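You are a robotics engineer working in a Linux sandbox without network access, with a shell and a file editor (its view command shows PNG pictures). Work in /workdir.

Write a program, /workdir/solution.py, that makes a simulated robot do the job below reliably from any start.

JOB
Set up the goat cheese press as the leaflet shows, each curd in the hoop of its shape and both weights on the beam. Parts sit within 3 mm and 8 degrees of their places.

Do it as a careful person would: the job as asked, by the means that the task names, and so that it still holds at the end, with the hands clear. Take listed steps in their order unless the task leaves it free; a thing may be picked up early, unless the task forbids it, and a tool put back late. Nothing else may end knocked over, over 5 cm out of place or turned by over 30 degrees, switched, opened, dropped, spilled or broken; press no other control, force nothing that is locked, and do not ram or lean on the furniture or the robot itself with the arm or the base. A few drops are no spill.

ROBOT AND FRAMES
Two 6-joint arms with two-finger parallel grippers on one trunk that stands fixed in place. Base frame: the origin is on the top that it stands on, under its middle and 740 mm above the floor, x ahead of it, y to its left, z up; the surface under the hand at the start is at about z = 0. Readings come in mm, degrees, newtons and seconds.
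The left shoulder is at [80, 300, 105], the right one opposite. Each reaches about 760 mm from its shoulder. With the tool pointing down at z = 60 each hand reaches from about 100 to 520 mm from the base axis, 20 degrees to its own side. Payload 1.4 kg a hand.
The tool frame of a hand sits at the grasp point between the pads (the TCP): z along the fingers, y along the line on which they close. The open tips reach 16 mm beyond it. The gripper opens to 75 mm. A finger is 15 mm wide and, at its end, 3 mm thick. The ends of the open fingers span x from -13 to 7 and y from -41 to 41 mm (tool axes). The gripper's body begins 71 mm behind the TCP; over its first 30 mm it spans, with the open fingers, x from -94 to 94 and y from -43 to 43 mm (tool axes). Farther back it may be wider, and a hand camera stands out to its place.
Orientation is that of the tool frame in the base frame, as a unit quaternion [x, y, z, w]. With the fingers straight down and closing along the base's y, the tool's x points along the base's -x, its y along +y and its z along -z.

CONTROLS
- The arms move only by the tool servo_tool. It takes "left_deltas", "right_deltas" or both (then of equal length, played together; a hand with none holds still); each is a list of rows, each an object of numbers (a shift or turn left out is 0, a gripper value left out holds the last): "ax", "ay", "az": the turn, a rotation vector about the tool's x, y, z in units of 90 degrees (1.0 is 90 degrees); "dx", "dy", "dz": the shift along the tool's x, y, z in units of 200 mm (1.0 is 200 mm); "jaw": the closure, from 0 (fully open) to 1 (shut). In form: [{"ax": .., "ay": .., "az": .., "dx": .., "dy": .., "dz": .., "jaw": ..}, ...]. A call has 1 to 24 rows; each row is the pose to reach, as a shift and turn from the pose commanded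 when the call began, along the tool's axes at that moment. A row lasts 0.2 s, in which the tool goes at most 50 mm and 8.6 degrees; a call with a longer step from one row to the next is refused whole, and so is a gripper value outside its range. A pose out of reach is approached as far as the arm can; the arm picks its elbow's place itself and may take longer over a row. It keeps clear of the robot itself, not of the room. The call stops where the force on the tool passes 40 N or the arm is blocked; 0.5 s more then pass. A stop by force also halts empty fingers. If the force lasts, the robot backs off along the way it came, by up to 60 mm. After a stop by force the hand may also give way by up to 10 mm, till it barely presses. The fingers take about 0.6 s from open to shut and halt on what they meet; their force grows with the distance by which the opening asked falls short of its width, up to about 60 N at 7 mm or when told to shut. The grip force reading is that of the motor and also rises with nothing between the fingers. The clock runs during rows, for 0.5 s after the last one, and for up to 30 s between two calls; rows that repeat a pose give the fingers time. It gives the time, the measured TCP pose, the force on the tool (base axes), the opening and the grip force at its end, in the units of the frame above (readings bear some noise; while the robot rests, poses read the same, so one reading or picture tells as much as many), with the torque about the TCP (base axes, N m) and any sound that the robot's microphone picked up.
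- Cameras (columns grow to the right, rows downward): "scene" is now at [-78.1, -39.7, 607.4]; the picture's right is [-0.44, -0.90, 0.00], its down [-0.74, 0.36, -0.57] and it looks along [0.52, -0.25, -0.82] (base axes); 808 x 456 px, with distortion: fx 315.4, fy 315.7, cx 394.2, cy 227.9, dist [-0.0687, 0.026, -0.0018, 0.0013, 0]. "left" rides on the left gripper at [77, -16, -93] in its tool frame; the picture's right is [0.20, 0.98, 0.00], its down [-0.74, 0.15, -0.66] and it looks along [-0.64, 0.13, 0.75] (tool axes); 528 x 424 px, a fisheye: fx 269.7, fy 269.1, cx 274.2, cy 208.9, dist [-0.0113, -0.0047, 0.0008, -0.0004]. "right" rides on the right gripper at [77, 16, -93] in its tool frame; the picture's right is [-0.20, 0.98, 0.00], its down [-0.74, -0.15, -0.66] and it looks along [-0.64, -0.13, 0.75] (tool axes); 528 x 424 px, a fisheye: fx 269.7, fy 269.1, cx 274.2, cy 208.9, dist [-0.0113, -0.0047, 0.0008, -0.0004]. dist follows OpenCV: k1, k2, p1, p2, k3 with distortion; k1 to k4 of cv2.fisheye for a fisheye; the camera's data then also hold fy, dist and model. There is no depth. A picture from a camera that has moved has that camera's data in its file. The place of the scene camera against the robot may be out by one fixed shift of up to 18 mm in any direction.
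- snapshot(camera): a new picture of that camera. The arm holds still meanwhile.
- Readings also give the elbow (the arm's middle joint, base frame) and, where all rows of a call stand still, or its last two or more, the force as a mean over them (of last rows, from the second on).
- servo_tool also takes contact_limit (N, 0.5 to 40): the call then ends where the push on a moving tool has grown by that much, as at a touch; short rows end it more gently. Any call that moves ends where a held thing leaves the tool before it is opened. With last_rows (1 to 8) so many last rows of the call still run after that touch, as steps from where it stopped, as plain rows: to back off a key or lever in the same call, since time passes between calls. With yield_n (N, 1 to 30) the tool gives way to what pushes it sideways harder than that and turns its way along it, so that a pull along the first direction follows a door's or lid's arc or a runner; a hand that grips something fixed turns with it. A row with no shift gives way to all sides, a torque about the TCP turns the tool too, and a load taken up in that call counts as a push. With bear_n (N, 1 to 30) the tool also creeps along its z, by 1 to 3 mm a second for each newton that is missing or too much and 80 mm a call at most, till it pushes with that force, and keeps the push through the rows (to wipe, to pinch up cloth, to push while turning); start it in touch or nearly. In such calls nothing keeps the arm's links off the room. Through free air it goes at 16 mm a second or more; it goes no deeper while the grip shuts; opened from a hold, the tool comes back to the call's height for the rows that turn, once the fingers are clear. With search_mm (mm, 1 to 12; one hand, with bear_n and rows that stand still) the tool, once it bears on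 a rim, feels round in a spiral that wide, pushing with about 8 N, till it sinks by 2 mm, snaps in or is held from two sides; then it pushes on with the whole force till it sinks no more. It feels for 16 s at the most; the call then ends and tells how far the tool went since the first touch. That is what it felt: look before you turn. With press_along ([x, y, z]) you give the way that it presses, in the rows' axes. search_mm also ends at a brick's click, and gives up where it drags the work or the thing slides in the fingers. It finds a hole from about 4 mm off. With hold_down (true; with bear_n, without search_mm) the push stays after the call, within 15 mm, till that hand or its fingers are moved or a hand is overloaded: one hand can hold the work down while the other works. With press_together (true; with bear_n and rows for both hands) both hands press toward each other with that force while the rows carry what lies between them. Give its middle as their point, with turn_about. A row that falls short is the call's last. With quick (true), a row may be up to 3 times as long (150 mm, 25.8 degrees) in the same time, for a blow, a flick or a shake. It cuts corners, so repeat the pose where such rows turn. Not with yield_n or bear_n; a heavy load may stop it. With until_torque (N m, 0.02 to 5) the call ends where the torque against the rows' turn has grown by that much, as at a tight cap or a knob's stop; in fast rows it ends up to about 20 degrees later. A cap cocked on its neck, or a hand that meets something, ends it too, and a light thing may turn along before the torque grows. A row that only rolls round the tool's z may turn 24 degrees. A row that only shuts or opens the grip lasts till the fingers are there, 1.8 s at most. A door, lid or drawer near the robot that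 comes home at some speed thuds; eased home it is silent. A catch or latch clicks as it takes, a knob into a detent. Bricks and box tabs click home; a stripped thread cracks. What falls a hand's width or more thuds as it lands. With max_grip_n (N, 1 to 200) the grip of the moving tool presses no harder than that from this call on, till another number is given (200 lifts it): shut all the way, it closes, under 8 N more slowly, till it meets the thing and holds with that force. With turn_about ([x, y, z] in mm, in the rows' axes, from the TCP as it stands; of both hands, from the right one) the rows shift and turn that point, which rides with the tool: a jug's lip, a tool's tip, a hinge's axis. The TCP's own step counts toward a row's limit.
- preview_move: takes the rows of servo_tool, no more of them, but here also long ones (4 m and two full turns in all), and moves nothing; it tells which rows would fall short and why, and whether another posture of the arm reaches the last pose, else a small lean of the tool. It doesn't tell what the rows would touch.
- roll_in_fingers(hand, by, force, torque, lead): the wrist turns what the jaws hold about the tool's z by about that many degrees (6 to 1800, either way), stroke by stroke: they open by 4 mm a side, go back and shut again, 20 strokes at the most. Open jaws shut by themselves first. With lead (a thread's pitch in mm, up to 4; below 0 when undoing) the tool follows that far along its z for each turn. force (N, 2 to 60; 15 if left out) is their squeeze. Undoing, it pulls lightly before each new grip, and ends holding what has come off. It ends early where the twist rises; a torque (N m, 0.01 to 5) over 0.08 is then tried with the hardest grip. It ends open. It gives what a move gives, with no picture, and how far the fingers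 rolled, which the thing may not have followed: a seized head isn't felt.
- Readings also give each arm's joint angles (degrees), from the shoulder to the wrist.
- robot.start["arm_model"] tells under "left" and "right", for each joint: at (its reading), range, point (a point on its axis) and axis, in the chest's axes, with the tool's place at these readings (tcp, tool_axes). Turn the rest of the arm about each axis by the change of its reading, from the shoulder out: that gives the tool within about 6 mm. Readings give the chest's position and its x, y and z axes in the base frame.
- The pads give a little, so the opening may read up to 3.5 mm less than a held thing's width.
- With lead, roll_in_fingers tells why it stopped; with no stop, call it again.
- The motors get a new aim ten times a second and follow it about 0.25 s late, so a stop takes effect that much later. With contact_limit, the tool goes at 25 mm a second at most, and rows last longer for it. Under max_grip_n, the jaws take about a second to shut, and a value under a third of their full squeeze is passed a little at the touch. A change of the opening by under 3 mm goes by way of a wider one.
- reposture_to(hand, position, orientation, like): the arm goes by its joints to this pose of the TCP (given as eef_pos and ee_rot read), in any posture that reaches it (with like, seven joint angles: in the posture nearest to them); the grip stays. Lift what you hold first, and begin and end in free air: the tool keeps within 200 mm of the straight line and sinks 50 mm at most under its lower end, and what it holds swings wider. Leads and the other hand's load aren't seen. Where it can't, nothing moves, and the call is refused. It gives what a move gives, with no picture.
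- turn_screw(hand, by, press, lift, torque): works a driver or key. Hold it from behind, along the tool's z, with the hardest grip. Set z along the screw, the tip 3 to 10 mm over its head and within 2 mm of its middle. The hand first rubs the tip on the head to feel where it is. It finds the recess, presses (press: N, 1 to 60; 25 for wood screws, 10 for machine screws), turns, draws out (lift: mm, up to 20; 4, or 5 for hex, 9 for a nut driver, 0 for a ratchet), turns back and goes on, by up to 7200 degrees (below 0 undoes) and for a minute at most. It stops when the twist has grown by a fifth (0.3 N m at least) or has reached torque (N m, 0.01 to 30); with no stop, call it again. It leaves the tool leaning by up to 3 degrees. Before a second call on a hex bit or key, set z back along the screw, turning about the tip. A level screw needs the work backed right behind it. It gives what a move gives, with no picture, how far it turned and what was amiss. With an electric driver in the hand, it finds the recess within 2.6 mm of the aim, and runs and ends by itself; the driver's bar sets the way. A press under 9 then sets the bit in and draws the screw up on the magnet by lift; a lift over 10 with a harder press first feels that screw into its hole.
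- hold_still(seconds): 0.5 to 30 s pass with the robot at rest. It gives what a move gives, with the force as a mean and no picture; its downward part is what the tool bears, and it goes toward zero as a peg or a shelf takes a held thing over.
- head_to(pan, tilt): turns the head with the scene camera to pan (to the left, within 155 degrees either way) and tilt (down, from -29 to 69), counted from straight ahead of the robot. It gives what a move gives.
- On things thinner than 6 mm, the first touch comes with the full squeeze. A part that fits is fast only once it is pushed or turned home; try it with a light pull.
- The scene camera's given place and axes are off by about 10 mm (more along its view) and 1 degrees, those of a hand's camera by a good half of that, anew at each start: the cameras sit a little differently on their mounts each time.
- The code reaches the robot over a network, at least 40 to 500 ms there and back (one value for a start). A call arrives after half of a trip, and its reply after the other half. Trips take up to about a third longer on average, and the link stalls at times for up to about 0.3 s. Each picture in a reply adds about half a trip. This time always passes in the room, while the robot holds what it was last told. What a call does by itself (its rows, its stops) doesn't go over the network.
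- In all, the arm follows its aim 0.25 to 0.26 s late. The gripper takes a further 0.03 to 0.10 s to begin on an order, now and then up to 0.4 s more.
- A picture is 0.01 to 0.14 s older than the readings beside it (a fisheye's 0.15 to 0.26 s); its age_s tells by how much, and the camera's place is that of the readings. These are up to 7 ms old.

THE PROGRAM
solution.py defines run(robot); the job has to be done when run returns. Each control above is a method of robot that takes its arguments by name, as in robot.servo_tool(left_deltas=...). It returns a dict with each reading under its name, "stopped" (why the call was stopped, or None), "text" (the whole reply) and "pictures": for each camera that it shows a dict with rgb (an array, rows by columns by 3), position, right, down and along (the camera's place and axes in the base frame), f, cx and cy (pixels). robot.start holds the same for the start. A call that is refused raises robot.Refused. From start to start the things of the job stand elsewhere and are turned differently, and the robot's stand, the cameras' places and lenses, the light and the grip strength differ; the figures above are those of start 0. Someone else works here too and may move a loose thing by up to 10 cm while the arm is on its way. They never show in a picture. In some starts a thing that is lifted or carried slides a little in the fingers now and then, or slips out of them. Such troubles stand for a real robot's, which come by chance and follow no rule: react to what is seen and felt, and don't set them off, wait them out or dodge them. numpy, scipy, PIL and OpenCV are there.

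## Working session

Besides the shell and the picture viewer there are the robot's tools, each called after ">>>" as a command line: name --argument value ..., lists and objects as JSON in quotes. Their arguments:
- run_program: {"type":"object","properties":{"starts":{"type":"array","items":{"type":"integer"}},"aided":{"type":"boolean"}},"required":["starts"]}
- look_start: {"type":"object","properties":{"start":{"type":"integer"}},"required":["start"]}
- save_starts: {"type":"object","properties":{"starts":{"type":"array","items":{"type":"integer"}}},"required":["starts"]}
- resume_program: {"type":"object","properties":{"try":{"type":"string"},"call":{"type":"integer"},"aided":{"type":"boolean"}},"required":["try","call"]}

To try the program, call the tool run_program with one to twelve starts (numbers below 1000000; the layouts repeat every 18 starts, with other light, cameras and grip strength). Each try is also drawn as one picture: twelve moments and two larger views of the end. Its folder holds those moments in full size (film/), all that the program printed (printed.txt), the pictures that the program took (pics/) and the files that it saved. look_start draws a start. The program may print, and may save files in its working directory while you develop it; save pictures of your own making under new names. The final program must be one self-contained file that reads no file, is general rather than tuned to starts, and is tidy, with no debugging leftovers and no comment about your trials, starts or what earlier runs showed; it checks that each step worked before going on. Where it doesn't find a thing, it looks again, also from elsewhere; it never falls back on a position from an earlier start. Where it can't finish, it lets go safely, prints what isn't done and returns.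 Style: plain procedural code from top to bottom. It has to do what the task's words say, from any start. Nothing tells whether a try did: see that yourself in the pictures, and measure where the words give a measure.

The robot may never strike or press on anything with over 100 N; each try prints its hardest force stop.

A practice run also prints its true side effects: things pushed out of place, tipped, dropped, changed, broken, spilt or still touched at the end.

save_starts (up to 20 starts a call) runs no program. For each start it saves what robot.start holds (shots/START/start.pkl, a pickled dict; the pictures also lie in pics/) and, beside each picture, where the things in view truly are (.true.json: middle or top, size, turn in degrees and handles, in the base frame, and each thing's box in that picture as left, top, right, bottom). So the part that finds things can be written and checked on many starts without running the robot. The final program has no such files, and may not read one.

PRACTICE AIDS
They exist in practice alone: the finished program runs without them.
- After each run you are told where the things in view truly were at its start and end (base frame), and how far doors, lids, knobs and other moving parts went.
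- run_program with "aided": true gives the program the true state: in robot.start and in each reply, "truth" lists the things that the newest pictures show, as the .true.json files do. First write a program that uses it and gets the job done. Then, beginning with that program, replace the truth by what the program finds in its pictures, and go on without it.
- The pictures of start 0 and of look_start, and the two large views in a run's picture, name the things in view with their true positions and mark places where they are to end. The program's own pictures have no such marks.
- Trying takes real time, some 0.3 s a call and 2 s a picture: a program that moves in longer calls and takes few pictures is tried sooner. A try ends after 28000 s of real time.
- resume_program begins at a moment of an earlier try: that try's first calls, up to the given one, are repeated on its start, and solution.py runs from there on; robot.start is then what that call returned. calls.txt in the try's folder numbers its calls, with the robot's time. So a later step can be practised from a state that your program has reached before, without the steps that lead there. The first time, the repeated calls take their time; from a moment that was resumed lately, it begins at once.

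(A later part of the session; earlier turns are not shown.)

```bash
cd /workdir; cat dev/p3_plan.py
```

```text
from p2_see import *


# ---------------------------------------------------------------- room and reach

def hand_pose(position, heading, tilt):
    """The tool with level closing line, its camera side away from the heading and its fingers tilted to it."""
    heading, tilt = np.broadcast_arrays(heading, tilt)
    return pose(turn(heading[..., None] * UP) @ turn(tilt[..., None] * [0, -1, 0]) @ TOOL_DOWN, position)


def gaps_to_things(W, points, radii, but, steep):
    """Distances of balls from the table and the things on it. Height above a thing counts steep times."""
    steep = np.broadcast_to(steep, len(points))
    gaps = (points[:, 2] - radii) * steep
    for name, T in W['poses'].items():
        if name == W['held'] or name in but:
            continue
        model, local = MODELS[name], carry(inverse(T), points)
        near = np.flatnonzero((np.hypot(*local[:, :2].T) < model['radius'] + 45 + radii)
                              & (local[:, 2] < model['height'] + 45 + radii))
        for solid in model['solids']:
            out = local[near] @ solid['planes'][:, :3].T + solid['planes'][:, 3] + 0.4
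            side, over = out[:, :-2].max(1), out[:, -2:].max(1)
            if solid['hole'] is not None:
                side = np.maximum(side, 0.4 - (local[near] @ solid['hole'][:, :3].T + solid['hole'][:, 3]).max(1))
            gap = np.hypot(np.maximum(side, 0), np.maximum(over, 0)) + np.minimum(np.maximum(side, over), 0)
            gaps[near] = np.minimum(gaps[near], np.maximum(gap - radii[near], (over - radii[near]) * steep[near]))
    return gaps


def gaps_to_segment(points, a, b):
    along = np.clip(((points - a) * (b - a)).sum(-1) / ((b - a) ** 2).sum(-1), 0, 1)
    return np.linalg.norm(points - a - along[..., None] * (b - a), axis=-1)


def clearance(W, tools, opening, but=(), steep=1, load=None):
    """How far hand, forearm and load keep from all things and from the robot, for each tool pose."""
    balls = gripper_balls(opening)
    hand = carry(tools, balls[:, :3])
    shoulder, elbow, joint, wrist = np.moveaxis(forward(W['arm'], joints_for(W['arm'], tools)[0])[1], 1, 0)
    own = np.minimum.reduce([gaps_to_segment(hand, W['arm']['foot'], W['arm']['foot'] + UP * 40) - 84,
                             gaps_to_segment(hand, shoulder[:, None], elbow[:, None]) - 50,
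                             np.hypot(hand[..., 0], hand[..., 1]) - 60]) - balls[:, 3]
    points = [hand, np.stack([joint, wrist] + [joint + (elbow - joint) * k for k in (0.2, 0.4, 0.6)], 1)]
    radii = [balls[:, 3], np.full(5, 36)]
    if load is not None:
        points.append(carry(tools, load))
        radii.append(np.zeros(len(load)))
        own = np.hstack([own, gaps_to_segment(points[-1], W['arm']['foot'], W['arm']['foot'] + UP * 100) - 48])
    points, radii = np.concatenate(points, 1), np.tile(np.concatenate(radii), len(tools))
    gaps = gaps_to_things(W, points.reshape(-1, 3), radii, but, np.where(radii < 3.5, steep, 1)).reshape(len(tools), -1)
    return np.minimum(gaps.min(1), own.min(1))


def load_points(W):
    return carry(W['poses'][W['held']], MODELS[W['held']]['skin']) if W['held'] else None


def leaned_to_reach(W, tools, room=2.5 * DEG, pivot=np.zeros(3), axis=None):
    """Tool poses leaned outward as little as brings them within reach, and the leans (inf: no lean does).

    They turn about a pivot in the tool frame, round the given axis or else square to the way out."""
    tools, leaned = tools.copy(), np.full(len(tools), np.inf)
    axes = np.cross(unit((tools[:, :3, 3] - W['arm']['foot']) * [1, 1, 0]), UP)
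    axes = axes if axis is None else np.sign(axes @ axis)[:, None] * axis
    for leans in np.split(np.r_[0:10:0.5, 10:61] * DEG, [1, 26]):
        todo = np.flatnonzero(np.isinf(leaned))
        if len(todo):
            turns = turn((axes[todo, None] * leans[:, None]).reshape(-1, 3)).reshape(len(todo), -1, 3, 3)
            about = (tools[todo] @ pose(np.eye(3), pivot))[:, None]
            tries = pose(turns @ about[..., :3, :3], about[..., :3, 3]) @ pose(np.eye(3), -pivot)
            fits = joints_to_read(W, tries)[1] > np.broadcast_to(room, len(tools))[todo, None]
            tools[todo] = tries[np.arange(len(todo)), fits.argmax(1)]
            leaned[todo] = np.where(fits.any(1), leans[fits.argmax(1)], np.inf)
    return tools, leaned


# ---------------------------------------------------------------- ways

def polar(W, T):
    """A tool pose as radius, bearing and height round the arm's foot, and three angles from straight down."""
    x, y, _ = T[:3, 3] - W['arm']['foot']
    bearing = np.arctan2(y, x)
    angles = Rotation.from_matrix(turn(-bearing * UP) @ T[:3, :3] @ TOOL_DOWN).as_euler('ZYX')
    return np.r_[np.hypot(x, y), bearing, T[2, 3], angles]


def from_polar(W, c):
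    axes = turn(c[..., 1:2] * UP) @ Rotation.from_euler('ZYX', c[..., 3:]).as_matrix() @ TOOL_DOWN
    place = np.stack([c[..., 0] * np.cos(c[..., 1]), c[..., 0] * np.sin(c[..., 1]), c[..., 2]], -1)
    return pose(axes, place + W['arm']['foot'])


def leg_length(a, b):
    return np.linalg.norm((b - a) * [1, (a[0] + b[0]) / 2, 1, 130, 130, 130])


def try_way(W, keys, opening, margin):
    """The poses along a way through key points, their clearance, and by how much it beats the margin."""
    legs = [np.linspace(a, b, int(leg_length(a, b) / 12) + 2)[1:] for a, b in zip(keys, keys[1:])]
    tools = from_polar(W, np.vstack([keys[:1]] + legs))
    gone = np.r_[0, np.cumsum(np.linalg.norm(np.diff(tools[:, :3, 3], axis=0), axis=1))]
    rooms = joints_to_read(W, tools[[0, -1]])[1] - 1e-4
    tools, leans = leaned_to_reach(W, tools, np.minimum.reduce(
        [np.full(len(gone), 2.5 * DEG), rooms[0] + gone * 1e-3, rooms[1] + (gone[-1] - gone) * 1e-3]))
    if np.isinf(leans).any():
        return tools, None, -1e3
    gaps = clearance(W, tools, opening, load=load_points(W))
    needed = np.minimum(margin, np.minimum(gaps[0] + 0.15 * gone, gaps[-1] + 0.15 * (gone[-1] - gone)) - 1.5)
    return tools, gaps, (gaps - needed).min()


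def plan_way(W, goal, opening):
    """Tool poses and clearances along a free way: low with a load, high without. None if there is none."""
    a, b = polar(W, tool_pose(W)), polar(W, goal)
    margin, ways = 13 if W['held'] else 18, [(0, [a, b])] if leg_length(a, b) < 70 else []
    low = min(a[2], b[2])
    for height in np.r_[low + np.array([0, 14, 30, 50, 75, 105]), 170, 195, 215] if W['held'] else (110, 150, 190, 215):
        up_a, up_b = (np.r_[c[:2], max(c[2], height), c[3:]] for c in (a, b))
        price = 3 * height if W['held'] else -0.5 * height
        ways.append((price, [a, up_a, up_b, b]))
        for share in (0, 0.25, 0.5, 0.75, 1):
            for radius in (150, 190, 240, 300, 360, 420):
                via = np.r_[radius, a[1] + (b[1] - a[1]) * share, height, a[3:] + (b[3:] - a[3:]) * share]
                ways.append((price + 40, [a, up_a, via, up_b, b]))
        for radius in (170, 300, 360, 420):
            ways.append((price + 80, [a, up_a, np.r_[radius, up_a[1], height, up_a[3:]],
                                      np.r_[radius, up_b[1], height, up_b[3:]], up_b, b]))
        for side in (-125, 125) if W['held'] else ():
            beside = polar(W, pose(goal[:3, :3], goal[:3, 3] + (goal @ W['poses'][W['held']])[:3, 1] * side))
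            beside[2] = up_b[2]
            ways.append((price + 20, [a, up_a, beside, up_b, b]))
    best = (None, None, 6 - margin)
    for _, keys in sorted(ways, key=lambda way: way[0] + sum(map(leg_length, way[1], way[1][1:]))):
        best = max(best, try_way(W, keys, opening, margin), key=lambda way: way[2])
        if best[2] >= 0:
            break
    return best[:2]


def viewpoint(W, point, nearest=165):
    """A free tool pose, little turned from the present one, from which the camera looks steeply down on a point."""
    swing, tilt, distance = np.array(np.meshgrid(np.arange(-180, 180, 20), (-15, 0, 15), nearest + np.arange(0, 180, 25))).reshape(3, -1)
    tools = hand_pose(np.zeros(3), yaw_of(tool_pose(W) @ pose(TOOL_DOWN, np.zeros(3))) + swing * DEG, tilt * DEG)
    seen = carry(W['mount'], np.outer(distance, unit(np.array([0, -0.4, 1]))))
    tools[:, :3, 3] = point - np.einsum('nij,nj->ni', tools[:, :3, :3], seen)
    costs = np.abs(swing) / 40 + distance / 30 + tilt / 12 + 99 * (joints_to_read(W, tools)[1] < 3 * DEG)
    best = np.argsort(costs)[:120]
    return tools[best[(costs[best] + np.maximum(22 - clearance(W, tools[best], W['opening']), 0)).argmin()]]


# ---------------------------------------------------------------- grasps

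# For each kind of part: how high over its foot the fingertips end, the squeeze in N, the gap
# on each side of it on the way in and on letting go, and how far it goes down into its seat while held.
GRIPS = {'tray': (6.5, 200, 7, 3.5, 8), 'plate': (7.6, 30, 7, 3.5, 4.5), 'hoop': (28.0, 20, 7, 3.5, 8),
         'curd': (14.0, 14, 8, 3.5, 12), 'follower': (19.0, 30, 9, 4, 12), 'beam': (2.8, 200, 8, 5, 41),
         'weight': (6.0, 200, 8, 4, 24)}
FINGERTIPS = np.array([(7, 0, 16.5), (-5, 0, 16)])
HOVER = 36.0


def kind_of(name):
    return name.split()[-1]


def holds_of(name):
    """Ways to hold a part: (place along its y, heading, width, height of the fingertips, drawback)."""
    kind, low = kind_of(name), GRIPS[kind_of(name)][0]
    around = np.arange(24) * 15 * DEG
    if kind == 'tray':
        return [(y, heading, 4, low, 0) for y in (-48.3, 48.3) for heading in (0, np.pi)]
    if kind == 'beam':
        return [(0, heading, 48, low, 0) for heading in (0, np.pi)]
    if kind in ('weight', 'follower'):
        return [(0, heading, 54.7 if kind == 'weight' else 21.8, low, 0) for heading in around]
    a, b = np.array(SHAPES[name.split()[0]][:2]) - {'plate': 3.8, 'hoop': 0, 'curd': 4.4}[kind]
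    if not name.startswith('oval'):
        return [(0, heading, 2 * a, low, 0) for heading in (around if name.startswith('round') else around[::6])]
    holds = []
    for heading in around[::6]:
        for skew in (0, -18 * DEG, 18 * DEG):
            width = 2 * np.hypot(a * np.sin(heading + skew), b * np.cos(heading + skew))
            holds.append((0, heading + skew, round(width, 1), low, 7 * (skew != 0) + 3 * (width > 55) + 6 * (width > 65)))
    return holds


def grasps_of(name):
    """Tool poses in a part's frame with the fingers round it, the widths between them and their drawbacks."""
    y, heading, width, low, drawback, tilt = np.array(
        [(*hold, tilt) for hold in holds_of(name) for tilt in range(-20, 51, 5)]).T
    tools = hand_pose(np.zeros(3), heading, tilt * DEG)
    tools[:, :3, 3] = -np.einsum('nij,nj->ni', tools[:, :3, :3], np.c_[0.5 + tilt / 30, 0 * tilt, 12 + 0 * tilt])
    tools[:, 1, 3] += y
    tools[:, 2, 3] += low - carry(tools, FINGERTIPS)[..., 2].min(1)
    return tools, width, drawback + 0.11 * np.abs(tilt)


def backed_off(tools, height):
    """Tool poses drawn back along the fingers till they have risen by height."""
    return pose(tools[..., :3, :3], tools[..., :3, 3] + tools[..., :3, 2] * height / tools[..., 2, 2:3])


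def lifted(tools, height):
    return pose(tools[..., :3, :3], tools[..., :3, 3] + UP * height)


def ease(W, name, stages, opening):
    """How easy it is for the hand to pass through stages of poses; below 0 it can't.

    Poses like those at which something went wrong count less."""
    _, first, index = np.unique(stages[0].reshape(-1, 16).round(2) + 0.0, axis=0, return_index=True, return_inverse=True)
    stages = [tools[first] for tools in stages]
    room = np.min([joints_to_read(W, tools)[1] for tools in stages], axis=0) / DEG
    scores, fit = np.full(len(room), -99.0), np.flatnonzero(room > 1)
    if len(fit):
        gap = np.min([clearance(W, tools[fit], opening, [name], 4) for tools in stages], axis=0)
        twist = np.abs(joints_for(W['arm'], stages[0][fit])[0][:, 5]) / DEG
        merit = 6 * np.log(np.clip(gap, 1, 16)) + 3 * np.log(np.minimum(room[fit], 8)) + (120 - twist) / 80
        for failed in W['failed']:
            off = step_of(inverse(failed) @ stages[0][fit])
            merit *= np.where((np.linalg.norm(off[:, :3], axis=1) < 20) & (np.linalg.norm(off[:, 3:], axis=1) < 18 * DEG), 0.6, 1)
        scores[fit] = np.where(gap > 1.5, merit, gap - 50)
    return scores[index.ravel()]


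def ease_of_setting(W, name, tools, clear, width):
    """How easy it is to set a part down with the tool at these poses, coming from clear above."""
    highest = lifted(tools, (clear + 6) if kind_of(name) != 'beam' else 8)
    opening = min(width + 2 * GRIPS[kind_of(name)][3], 75)
    return ease(W, name, [tools, (tools + highest) / 2, highest, backed_off(tools, 15)], opening)


def choose_grasp(W, name, goals, clear):
    """The best grasp (in the part's frame) and its width for bringing a part to one of some poses, or None."""
    tools, widths, drawbacks = grasps_of(name)
    scores = -drawbacks
    for width in np.unique(widths):
        same = np.flatnonzero(widths == width)
        picks = W['poses'][name] @ tools[same]
        stages = [picks, backed_off(picks, 18), backed_off(picks, HOVER), lifted(picks, 4)]
        taking = ease(W, name, stages, min(width + 2 * GRIPS[kind_of(name)][2], 75))
        scores[same] += np.where(taking > 0, taking, -1e3)
        same = same[taking > 0]
        if len(same):
            places = (goals[None] @ tools[same, None]).reshape(-1, 4, 4)
            setting = ease_of_setting(W, name, places, clear, width).reshape(len(same), -1).max(1)
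            scores[same] += np.where(setting > 0, 1.5 * setting, -1e3)
    best = scores.argmax()
    return (tools[best], widths[best]) if scores[best] > -100 else None


def turned_alike(name, T):
    """All poses in which a part looks as it does at T."""
    period = MODELS[name]['symmetry'] or 15 * DEG
    return T @ pose(turn(np.outer(np.arange(0, 2 * np.pi - 1e-3, period), UP)), np.zeros(3))
```

```bash
cd /workdir; cat dev/p4_job.py
```

```text
from p3_plan import *


# ---------------------------------------------------------------- moving and looking

def read_pose(reply, hand='right'):
    return pose(Rotation.from_quat(reply[hand + '_ee_rot']).as_matrix(), reply[hand + '_eef_pos'])


def note_reading(W, reading):
    """Takes in a new reading. The play in the joints is forgotten as the arm moves."""
    moved = step_of(inverse(W['reading']) @ reading)
    keep = np.exp(-np.linalg.norm(moved[:3]) / 60 - np.linalg.norm(moved[3:]) / (15 * DEG) - 0.05)
    W['cov'][PLAY, :] *= keep
    W['cov'][:, PLAY] *= keep
    W.update(shaken(W, PLAY, PLAY_SPREAD * (1 + 2 * W['load']) * np.sqrt(1 - keep ** 2)),
             play=W['play'] * keep, reading=reading)


def row_to(start, goal):
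    step = step_of(inverse(start) @ goal) / np.repeat([200, 90 * DEG], 3)
    return dict(zip(('dx', 'dy', 'dz', 'ax', 'ay', 'az'), step.tolist()))


def servo(W, rows, **options):
    """One call of the right arm. Gives why it was stopped, if it was."""
    try:
        reply = W['robot'].servo_tool(right_deltas=rows, **options)
    except W['robot'].Refused as refusal:
        return str(refusal)
    note_reading(W, read_pose(reply))
    W['opening'], W['force'] = reply['right_opening'], np.array(reply['right_force'])
    return reply['stopped']


def set_jaws(W, opening, squeeze=200):
    return servo(W, [{'jaw': float(np.clip(1 - opening / 75, 0, 1))}] * 2, max_grip_n=squeeze)


def drive(W, tools, paces, **options):
    """Moves through true tool poses from the present one on, at so many mm a row. Gives why it was stopped."""
    q = joints_to_read(W, tools)[0]
    q[0] = joints_for(W['arm'], W['reading'])[0]
    readings = forward(W['arm'], q)[0]
    steps = step_of(inverse(readings[:-1]) @ readings[1:])
    lengths = np.maximum(np.linalg.norm(steps[:, :3], axis=1), np.linalg.norm(steps[:, 3:], axis=1) * 5.5 / DEG)
    gone = np.cumsum(lengths) - lengths / 2
    paces = np.minimum(np.broadcast_to(paces, len(q))[1:], 7 + 0.7 * np.minimum(gone, lengths.sum() - gone))
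    times = np.r_[0, np.cumsum(lengths / paces + 1e-6)]
    ticks = np.linspace(0, times[-1], int(np.ceil(times[-1])) + 1)[1:]
    goals = forward(W['arm'], np.stack([np.interp(np.r_[ticks, ticks[-1]], times, joint) for joint in q.T], -1))[0]
    start = readings[0]
    for some in np.array_split(goals, (len(goals) - 1) // 24 + 1):
        stopped, start = servo(W, [row_to(start, goal) for goal in some], **options), some[-1]
        if stopped or np.linalg.norm((W['reading'] - start)[:3, 3]) > 20:
            return stopped or 'fell short'
    return None


def glide(W, goal, pace=10, **options):
    """Moves in a straight line, leaning only where the arm's reach asks for it."""
    start = tool_pose(W)
    step = step_of(inverse(start) @ goal)
    shares = np.linspace(0, 1, int(np.linalg.norm(step[:3]) / 6) + 2)
    return drive(W, leaned_to_reach(W, start @ nudge(shares[:, None] * step), 0.2 * DEG)[0], pace, **options)


def miss(W, goal):
    """How far the tool is from a pose, in mm at a finger's length."""
    step = step_of(inverse(goal) @ tool_pose(W))
    return max(np.linalg.norm(step[:3]), np.linalg.norm(step[3:]) * 60)


def settle(W, goal, within=0.6, **options):
    """Glides to a pose and makes up for what the soft joints leave of the way."""
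    for _ in range(3):
        if miss(W, goal) < within:
            break
        stopped = glide(W, goal, **options)
        if stopped:
            return stopped
    return None


def travel(W, goal):
    """Goes to a pose by a free way. Gives what kept it from that, if anything."""
    tools, gaps = plan_way(W, goal, W['opening'])
    if tools is None:
        return 'no free way'
    ways = unit(np.diff(tools[:, :3, 3], axis=0))
    bends = np.r_[0, np.linalg.norm(np.diff(ways, axis=0), axis=1), 0]
    bends = np.convolve(np.minimum(bends, 1), [0.3, 0.7, 1, 0.7, 0.3])[2:-2]
    paces = np.clip(gaps * 1.6, 12, 26 if W['held'] else 34) / (1 + 1.5 * np.minimum(bends, 1))
    return drive(W, tools, paces)


def take_view(W):
    view = view_of(W['robot'].snapshot(camera='right')['pictures']['right'])
    note_reading(W, view['given'] @ inverse(W['given mount']))
    return view


def check_tray_ends(W, view):
    """Only its rings tell the tray's ends apart, so each picture adds its vote on which way round it lies."""
    both = [match_part(with_part(W, 'tray', W['poses']['tray'] @ upright(0, 0, 0, yaw), LEANING / 20), view, 'tray')
            for yaw in (0, np.pi)]
    if None not in both:
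        W['tray votes'] += both[0]['support'] - both[1]['support']
        if W['tray votes'] < 0:
            W.update({**both[1]['state'], 'tray votes': -W['tray votes']})


def seek_parts(W, view, names):
    """Seeks missing parts, first where they were and then all over the picture. Gives those that it finds."""
    wanted = [name for name in NAMES if name in names and not is_known(W, name)]
    old = W['poses']
    for name in set(wanted) & set(old) - W['dropped']:
        match = match_part(with_part(W, name, old[name], spread([3, 3, 0.5], [0.5, 0.5, 3])), view, name)
        if convincing(match) and match['support'] > SURE_FIT and match['share'] > 0.4:
            W.update(match['state'])
    for _ in range(2):
        left = [name for name in wanted if not is_known(W, name)]
        W.update(find_parts(W, view, left) if left else {})
        if not any(is_known(W, name) for name in left):
            break
    found = {name for name in wanted if is_known(W, name)}
    if 'tray' in found:
        W['tray votes'] = 0.0
    if 'base' in found and 'base' in old:
        shift = nearest_alike('base', W['poses']['base'], old['base']) @ inverse(old['base'])
        for name in W['seated']:
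            W.update(with_part(W, name, shift @ old[name], spread([2, 2, 0.3], [0.3, 0.3, 2])))
    return found


def look(W, seek=()):
    """Takes a picture, brings all that it shows up to date and seeks the named parts if they are missing.

    Gives the names of the parts that were matched."""
    view = take_view(W)
    state, matches = follow_parts(W, view)
    standing = [convincing(match) for name, match in matches.items() if match and name != W['held']]
    if sum(standing) < len(standing) / 2:
        other = follow_parts(shaken(W, PLAY, spread(4, 1.2)), view)
        if sum(map(convincing, other[1].values())) > sum(map(convincing, matches.values())) + 1:
            state, matches = other
    W.update(state)
    matched = {name for name, match in matches.items() if convincing(match)}
    for name, match in matches.items():
        if name in matched or match is None or name == 'leaflet':
            continue
        if name == W['held']:
            looser = slid(W, 5, 7)
        elif name in W['seated']:
            looser = shaken(W, SLOTS[name], spread([1.5, 1.5, 2], 3))
        else:
            looser = shaken(W, SLOTS[name], spread([6, 6, 0], [0, 0, 8]))
        again = match_part(looser, view, name)
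        steep = unit(camera_pose(W)[:3, 3] - part_pose(W, name)[:3, 3])[2] > 0.5
        if convincing(again) and (again['support'] > SURE_FIT or again['support'] > match['support'] + 0.15):
            W.update(again['state'])
            matched.add(name)
        elif match['support'] < 0.5 and match['share'] > 0.55 and steep and name not in W['seated'] | {W['held']}:
            W['missing'] = W['missing'] | {name}
            seek = [*seek, name]
    matched |= seek_parts(W, view, seek)
    if 'tray' in matched - W['seated'] - {W['held']}:
        check_tray_ends(W, view)
    return matched


# Where the hand stands to look over the table: radius, bearing, height and its heading from straight out.
LOOKOUTS = [(300, 0, 205, 0), (290, 42, 205, 0), (210, 62, 195, -20), (200, 20, 195, 75), (200, -20, 195, -75),
            (210, -62, 195, 20), (330, -48, 205, 0), (380, -20, 205, 20), (380, 35, 205, -20), (300, 70, 205, -60),
            (300, -70, 205, 60), (180, 0, 190, 0)]


def lookout(W, place):
    radius, bearing, height, heading = place
    return leaned_to_reach(W, from_polar(W, np.array([[radius, bearing * DEG, height, heading * DEG, 0, 0]])), 5 * DEG)[0][0]


def search(W, names):
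    """Looks from place to place till all the named parts are found. Tells whether they are."""
    places = LOOKOUTS
    if len(names) == 1 and names[0] in W['poses']:
        places = sorted(places, key=lambda place: np.linalg.norm(
            carry(lookout(W, place), np.array([[-60, 0, 160]]))[0, :2] - W['poses'][names[0]][:2, 3]))
    for place in places:
        if all(is_known(W, name) for name in names):
            break
        if not travel(W, lookout(W, place)):
            look(W, names)
    return all(is_known(W, name) for name in names)


def start_up(robot):
    """Parks the left arm, finds how the camera sits on the right hand and raises that hand."""
    start = robot.start
    view = view_of(start['pictures']['right'])
    deviations = np.r_[CAL_SPREAD, PLAY_SPREAD, np.zeros(6 * len(NAMES))]
    W = dict(robot=robot, arm=read_arm(start), reading=read_pose(start), opening=start['right_opening'],
             cal=CAL_MEAN, play=np.zeros(6), cov=np.diag(deviations ** 2), load=0.0,
             poses={}, missing=set(), dropped=set(), seated=set(), failed=[], held=None)
    W['tray votes'] = 0.0
    W['given mount'] = inverse(W['reading']) @ view['given']
    W['mount'], support = fit_mount(W, view)

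    left = read_pose(start, 'left')
    step = step_of(inverse(left) @ hand_pose(np.array([340, 320, 240]), 0.0, 25 * DEG))
    count = int(max(np.linalg.norm(step[:3]) / 25, np.linalg.norm(step[3:]) / (5 * DEG))) + 1
    robot.servo_tool(left_deltas=[row_to(np.eye(4), nudge(step * (i + 1) / count)) for i in range(count)])

    here = polar(W, tool_pose(W))
    glide(W, lookout(W, (here[0], here[1] / DEG, 205, here[3] / DEG)), 20)
    mount, other = fit_mount(W, take_view(W))
    W['mount'] = mount if other > support else W['mount']
    return W


# ---------------------------------------------------------------- the seats

PLATE_TOP, HOOP_FOOT, HOOP_HEIGHT, CURD_HEIGHT, FOLLOWER_HEIGHT = 15.0, 7.0, 50.0, 30.0, 40.0
STACK = {'plate': 0.0, 'hoop': HOOP_FOOT, 'curd': PLATE_TOP, 'follower': PLATE_TOP + CURD_HEIGHT}
BEAM_FOOT = SLAB_TOP + TRAY_FLOOR + STACK['follower'] + FOLLOWER_HEIGHT


def nearest_alike(name, goal, T):
    """Of the poses that look like goal, the one that is turned least from T."""
    period = MODELS[name]['symmetry']
    twist = yaw_of(T) - yaw_of(goal)
    return goal @ upright(0, 0, 0, twist - wrap(twist, period) if period else twist)


def level(T):
    return upright(*T[:3, 3], yaw_of(T))


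def seat_of(W, name):
    """The pose in which a part belongs, going by the part that holds it in place."""
    kind, base = kind_of(name), level(W['poses']['base'])
    if kind == 'tray':
        return base @ upright(0, 0, SLAB_TOP, 0 if base[1, 0] < 0 else np.pi)
    if kind == 'beam':
        return base @ upright(0, 0, BEAM_FOOT)
    if kind == 'weight':
        beam = level(W['poses']['beam'])
        return beam @ upright(PEG_PLACE * np.sign(beam[1, 0]) * (1 if name.startswith('first') else -1), 0, 16)
    shape, tray = name.split()[0], level(W['poses']['tray'])
    seat = upright(*carry(tray, np.array([[RING_PLACES[shape], 0, 0]]))[0, :2],
                   base[2, 3] + SLAB_TOP + TRAY_FLOOR + STACK[kind], yaw_of(tray))
    if kind == 'plate':
        return seat
    holder = W['poses'][shape + (' plate' if kind == 'hoop' else ' hoop')]
    off = seat[:2, 3] - holder[:2, 3]
    period = MODELS[name]['symmetry']
    twist = wrap(yaw_of(holder) - yaw_of(seat), period) if period else 0
    return upright(*(holder[:2, 3] + off * min(1, 0.4 / np.linalg.norm(off))), seat[2, 3], yaw_of(seat) + twist)


def seat_error(W, name):
    """How far a part is from its seat: sideways and in height (mm), in tilt and in turn (degrees)."""
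    T, seat, period = part_pose(W, name), seat_of(W, name), MODELS[name]['symmetry']
    return np.array([np.linalg.norm(T[:2, 3] - seat[:2, 3]), T[2, 3] - seat[2, 3], tilt_of(T) / DEG,
                     wrap(yaw_of(T) - yaw_of(seat), period) / DEG if period else 0])


def is_seated(W, name):
    limits = {'plate': (2.2, 2.2, 3.5, 6.5), 'curd': (3.2, 3.5, 7, 8)}.get(kind_of(name), (2.8, 2.2, 3, 6.5))
    return (np.abs(seat_error(W, name)) < limits).all()


def letting_go_pose(W, name, in_hand):
    """The seat; for a curd raised as far as the fingertips need to stay clear of the hoop's rim."""
    if kind_of(name) != 'curd':
        return seat_of(W, name)
    rim = HOOP_FOOT + HOOP_HEIGHT + 3 - STACK['curd']
    return raised(seat_of(W, name), rim - carry(inverse(in_hand), FINGERTIPS)[:, 2].min())


def seat_goals(W, name, in_hand=None):
    """All poses in which a part may be let go over its seat."""
    in_hand = inverse(grasps_of(name)[0][4]) if in_hand is None else in_hand
    goal = letting_go_pose(W, name, in_hand)
    return turned_alike(name, goal)


def resting_goals(W, name):
    """Free places within easy reach where a part can be put down to be taken up anew."""
    here, radius = part_pose(W, name)[:2, 3], MODELS[name]['radius']
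    spots = []
    if kind_of(name) == 'curd' and is_known(W, 'board'):
        spots = carry(W['poses']['board'], np.array([(x, 0, BOARD_TOP) for x in (-80, 0, 80)]))
        gaps = gaps_to_things(W, spots + UP * 15, np.zeros(3), [name, 'board'], 9)
        spots = list(spots[(gaps > radius + 20) & (np.linalg.norm(spots[:, :2] - here, axis=1) > 40)])
    table = from_polar(W, np.array([(r, a * DEG, 0, 0, 0, 0) for r in range(170, 440, 30) for a in range(-72, 66, 6)]))[:, :3, 3]
    table = table[gaps_to_things(W, table + UP * 12, np.zeros(len(table)), [name], 99) > min(radius + 14, 44)]
    spots += list(table[np.argsort(np.linalg.norm(table[:, :2] - here, axis=1))][:24:3])
    goals = np.array([upright(*spot, yaw) for spot in spots for yaw in np.arange(12) * 30 * DEG] + [W['origin']])
    skin = carry(goals, MODELS[name]['skin'][::2] + UP * 6).reshape(-1, 3)
    gaps = np.minimum(gaps_to_things(W, skin, np.zeros(len(skin)), [name], 9), np.hypot(*(skin - W['arm']['foot']).T[:2]) - 70)
    return goals[np.r_[gaps.reshape(len(goals), -1).min(1)[:-1] > 8, True]]


# ---------------------------------------------------------------- taking and setting down

def release(W, gap, floor, deviations):
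    """Opens the fingers a little; the part that they held now stands by itself on a floor."""
    name = W['held']
    T = part_pose(W, name)
    W.update(with_part(W, name, upright(*T[:2, 3], floor, yaw_of(T)), deviations), held=None, load=0.0)
    set_jaws(W, W['width'] + 2 * gap)


def lose(W):
    """The part has left the fingers and has to be found again."""
    name = W['held']
    release(W, 5, 0, FREE)
    W['missing'], W['dropped'] = W['missing'] | {name}, W['dropped'] | {name}


def still_held(W):
    return W['opening'] > W['width'] - max(2.5, W['width'] / 4)


def hover_over(W, name):
    """Brings the open fingers over a part. Gives the grasp in the part's frame and its width, or None."""
    gap, depth = GRIPS[kind_of(name)][2::2]
    for _ in range(4):
        W['origin'] = planned = W['poses'][name]
        chosen = choose_grasp(W, name, seat_goals(W, name), depth) or choose_grasp(W, name, resting_goals(W, name), 0)
        if chosen is None:
            return None
        if abs(W['opening'] - min(chosen[1] + 2 * gap, 75)) > 2:
            set_jaws(W, chosen[1] + 2 * gap)
        stopped = travel(W, backed_off(planned @ chosen[0], HOVER))
        if stopped:
            W['failed'].append(planned @ chosen[0])
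        look(W, [name])
        if not is_known(W, name):
            return None
        moved = step_of(inverse(planned) @ W['poses'][name])
        if MODELS[name]['symmetry'] == 0:
            W['poses'][name], moved[5] = W['poses'][name] @ upright(0, 0, 0, -moved[5]), 0
        if not stopped and np.linalg.norm(moved[:3]) < 9 and np.linalg.norm(moved[3:]) < 6 * DEG:
            return chosen
    return None


def close_on(W, name, grasp, width):
    """Goes down round a part and shuts the fingers. Tells whether they hold it as planned.

    A plate is held by its boss: the fingers close in part above its flange and then come down on it."""
    squeeze, above = GRIPS[kind_of(name)][1], 3 * (kind_of(name) == 'plate')
    settle(W, backed_off(W['poses'][name] @ grasp, HOVER), 2.5)
    planned = W['poses'][name] @ grasp
    if glide(W, backed_off(planned, 3 + above), contact_limit=18):
        return False
    look(W, [name])
    goal = W['poses'][name] @ grasp
    if not is_known(W, name) or miss(W, goal) > 12 + above:
        return False
    if settle(W, lifted(goal, above), 0.7) or miss(W, lifted(goal, above)) > 3:
        return False
    if above:
        set_jaws(W, width + 4)
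        glide(W, goal)
    in_hand = inverse(tool_pose(W)) @ W['poses'][name]
    opening = W['opening']
    set_jaws(W, 0, squeeze)
    if not max(width - 5, 1) < W['opening'] < width + 3:
        set_jaws(W, opening)
        W.update(shaken(W, SLOTS[name], spread([3, 3, 0], [0, 0, 6])))
        return False
    in_hand[1, 3] = inverse(grasp)[1, 3]
    W.update(with_part(W, name, in_hand, spread(0.3, [0.5, 0.5, 2])), held=name, load=MODELS[name]['mass'],
             width=W['opening'])
    W.update(slid(W, 1.2, 2))
    return True


def pick_up(W, name):
    """Takes a part and lifts it a little. Tells whether it is in the hand."""
    chosen = hover_over(W, name)
    if chosen is None:
        return False
    if not close_on(W, name, *chosen):
        W['failed'].append(W['poses'][name] @ chosen[0])
        withdraw(W)
        return False
    W['dropped'] = W['dropped'] - {name}
    on_press = part_pose(W, name)[2, 3] > SLAB_TOP - 3
    glide(W, lifted(tool_pose(W), GRIPS[kind_of(name)][4] + 8) if on_press else backed_off(tool_pose(W), 14))
    look(W)
    return True


def tool_for(W, goal):
    """The tool pose that gives the held part a pose, leaned a little where that is out of reach."""
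    in_hand = W['poses'][W['held']]
    axis = goal[:3, 0] if W['held'] == 'beam' else None
    return leaned_to_reach(W, (goal @ inverse(in_hand))[None], 1.0 * DEG, in_hand[:3, 3], axis)[0][0]


def over_seat(W, name, planned, height):
    return raised(nearest_alike(name, letting_go_pose(W, name, W['poses'][name]), planned), height)


def line_up(W, name, planned, height):
    """Looks and corrects till the held part hangs right over its seat. Tells whether both were seen so."""
    W.update(slid(W, 1, 2))
    seen = set()
    for turns_left in range(5, -1, -1):
        seen |= look(W)
        goal = over_seat(W, name, planned, height)
        off = part_pose(W, name)[:3, 3] - goal[:3, 3]
        aside, away = np.hypot(*off[:2]), miss(W, tool_for(W, goal))
        if (aside < 0.6 and away < 1.5) or not turns_left:
            break
        if not still_held(W) or away > 45 or clearance(W, tool_for(W, goal)[None], W['opening'])[0] < -3:
            return False
        if aside > 5:
            settle(W, tool_for(W, raised(goal, max(off[2], 7))), 2)
        settle(W, tool_for(W, goal), 0.4)
    return aside < 2 and away < 5 and name in seen and bool(seen & (W['seated'] | {'base'}))


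def set_in_seat(W, name):
    """Carries the held part to its seat, lowers it and lets go. Tells whether it came to that."""
    gap, depth = GRIPS[kind_of(name)][3:]
    goals = seat_goals(W, name, W['poses'][name])
    scores = ease_of_setting(W, name, goals @ inverse(W['poses'][name]), depth, W['width'])
    planned = goals[scores.argmax()]
    if scores.max() < 0:
        return False
    arrived = not travel(W, tool_for(W, raised(planned, depth + 10)))
    for _ in range(3 * arrived):
        if not line_up(W, name, planned, depth + 3):
            break
        heights = np.linspace(depth + 3, -1, int(depth / 4) + 2)
        drive(W, np.array([tool_for(W, over_seat(W, name, planned, h)) for h in heights]), 5, contact_limit=18)
        W.update(shaken(W, PLAY, spread(1.5, 0.5)))
        look(W)
        if not still_held(W):
            break
        if part_pose(W, name)[2, 3] - over_seat(W, name, planned, 0)[2, 3] < 2.4:
            release(W, gap, seat_of(W, name)[2, 3], spread([1.2, 1.2, 0.3], [0.4, 0.4, 2]))
            return True
        glide(W, tool_for(W, over_seat(W, name, planned, depth + 8)))
    if still_held(W):
        W['failed'].append(planned @ inverse(W['poses'][name]))
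    return False


def set_aside(W, name):
    """Puts the held part down on a free place, or where it is if there is no way to one."""
    goals = resting_goals(W, name)
    scores = ease_of_setting(W, name, goals @ inverse(W['poses'][name]), 8, W['width'])
    scores -= np.linalg.norm(goals[:, :2, 3] - W['arm']['foot'][:2], axis=1) / 60
    for goal in goals[np.argsort(-scores)[:12:2]]:
        if not still_held(W) or not travel(W, tool_for(W, raised(goal, 16))):
            break
    else:
        goal = level(part_pose(W, name))
        goal[2, 3] = ground_height(W, goal[None, :2, 3])[0]
    look(W)
    if still_held(W):
        glide(W, tool_for(W, raised(goal, -0.5)), 5, contact_limit=18)
        release(W, GRIPS[kind_of(name)][2], goal[2, 3], FREE * [0.04, 0.04, 1, 1, 1, 0.2])


def withdraw(W):
    """Draws the open fingers back from a part."""
    tool = tool_pose(W)
    ways = [np.array([move(tool, height) for height in (10, 20, 30, 42)]) for move in (backed_off, lifted)]
    glide(W, max(ways, key=lambda way: clearance(W, leaned_to_reach(W, way)[0], W['opening'])[1:].min())[-1], 12)


def inspect(W, name):
    """Looks down on a part that should be in its seat, if need be twice, and tells whether it is."""
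    W['seated'].add(name)
    seen = False
    for nearest in (165, 215):
        travel(W, viewpoint(W, carry(W['poses'][name], UP[None] * MODELS[name]['height'])[0], nearest))
        if name in look(W, ['base']):
            seen = True
            if is_seated(W, name):
                return True
        W.update(shaken(W, SLOTS[name], spread([1.5, 1.5, 1.5], 2)))
    W['seated'].remove(name)
    if not seen:
        W['missing'], W['dropped'] = W['missing'] | {name}, W['dropped'] | {name}
    return False


def put_in_place(W, name):
    """Brings one part to its seat, trying again where it slips, is moved or sits wrongly."""
    for _ in range(8):
        if not search(W, [name]) or not search(W, ['base']):
            return False
        if is_seated(W, name) and inspect(W, name):
            return True
        if not is_known(W, name) or not pick_up(W, name):
            continue
        placed = still_held(W) and set_in_seat(W, name)
        if W['held'] and still_held(W):
            set_aside(W, name)
        if W['held']:
            lose(W)
        withdraw(W)
        if placed and inspect(W, name):
            return True
        look(W, [name])
    return False


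STEPS = (['tray'] + [f'{shape} {kind}' for kind in STACK for shape in ('square', 'round', 'oval')]
         + ['beam', 'first weight', 'second weight'])


def run(robot):
    W = start_up(robot)
    search(W, NAMES)
    for i, name in enumerate(STEPS):
        if not put_in_place(W, name):
            print('Not done:', ', '.join(STEPS[i:]))
            break
    travel(W, lookout(W, LOOKOUTS[1]))
```

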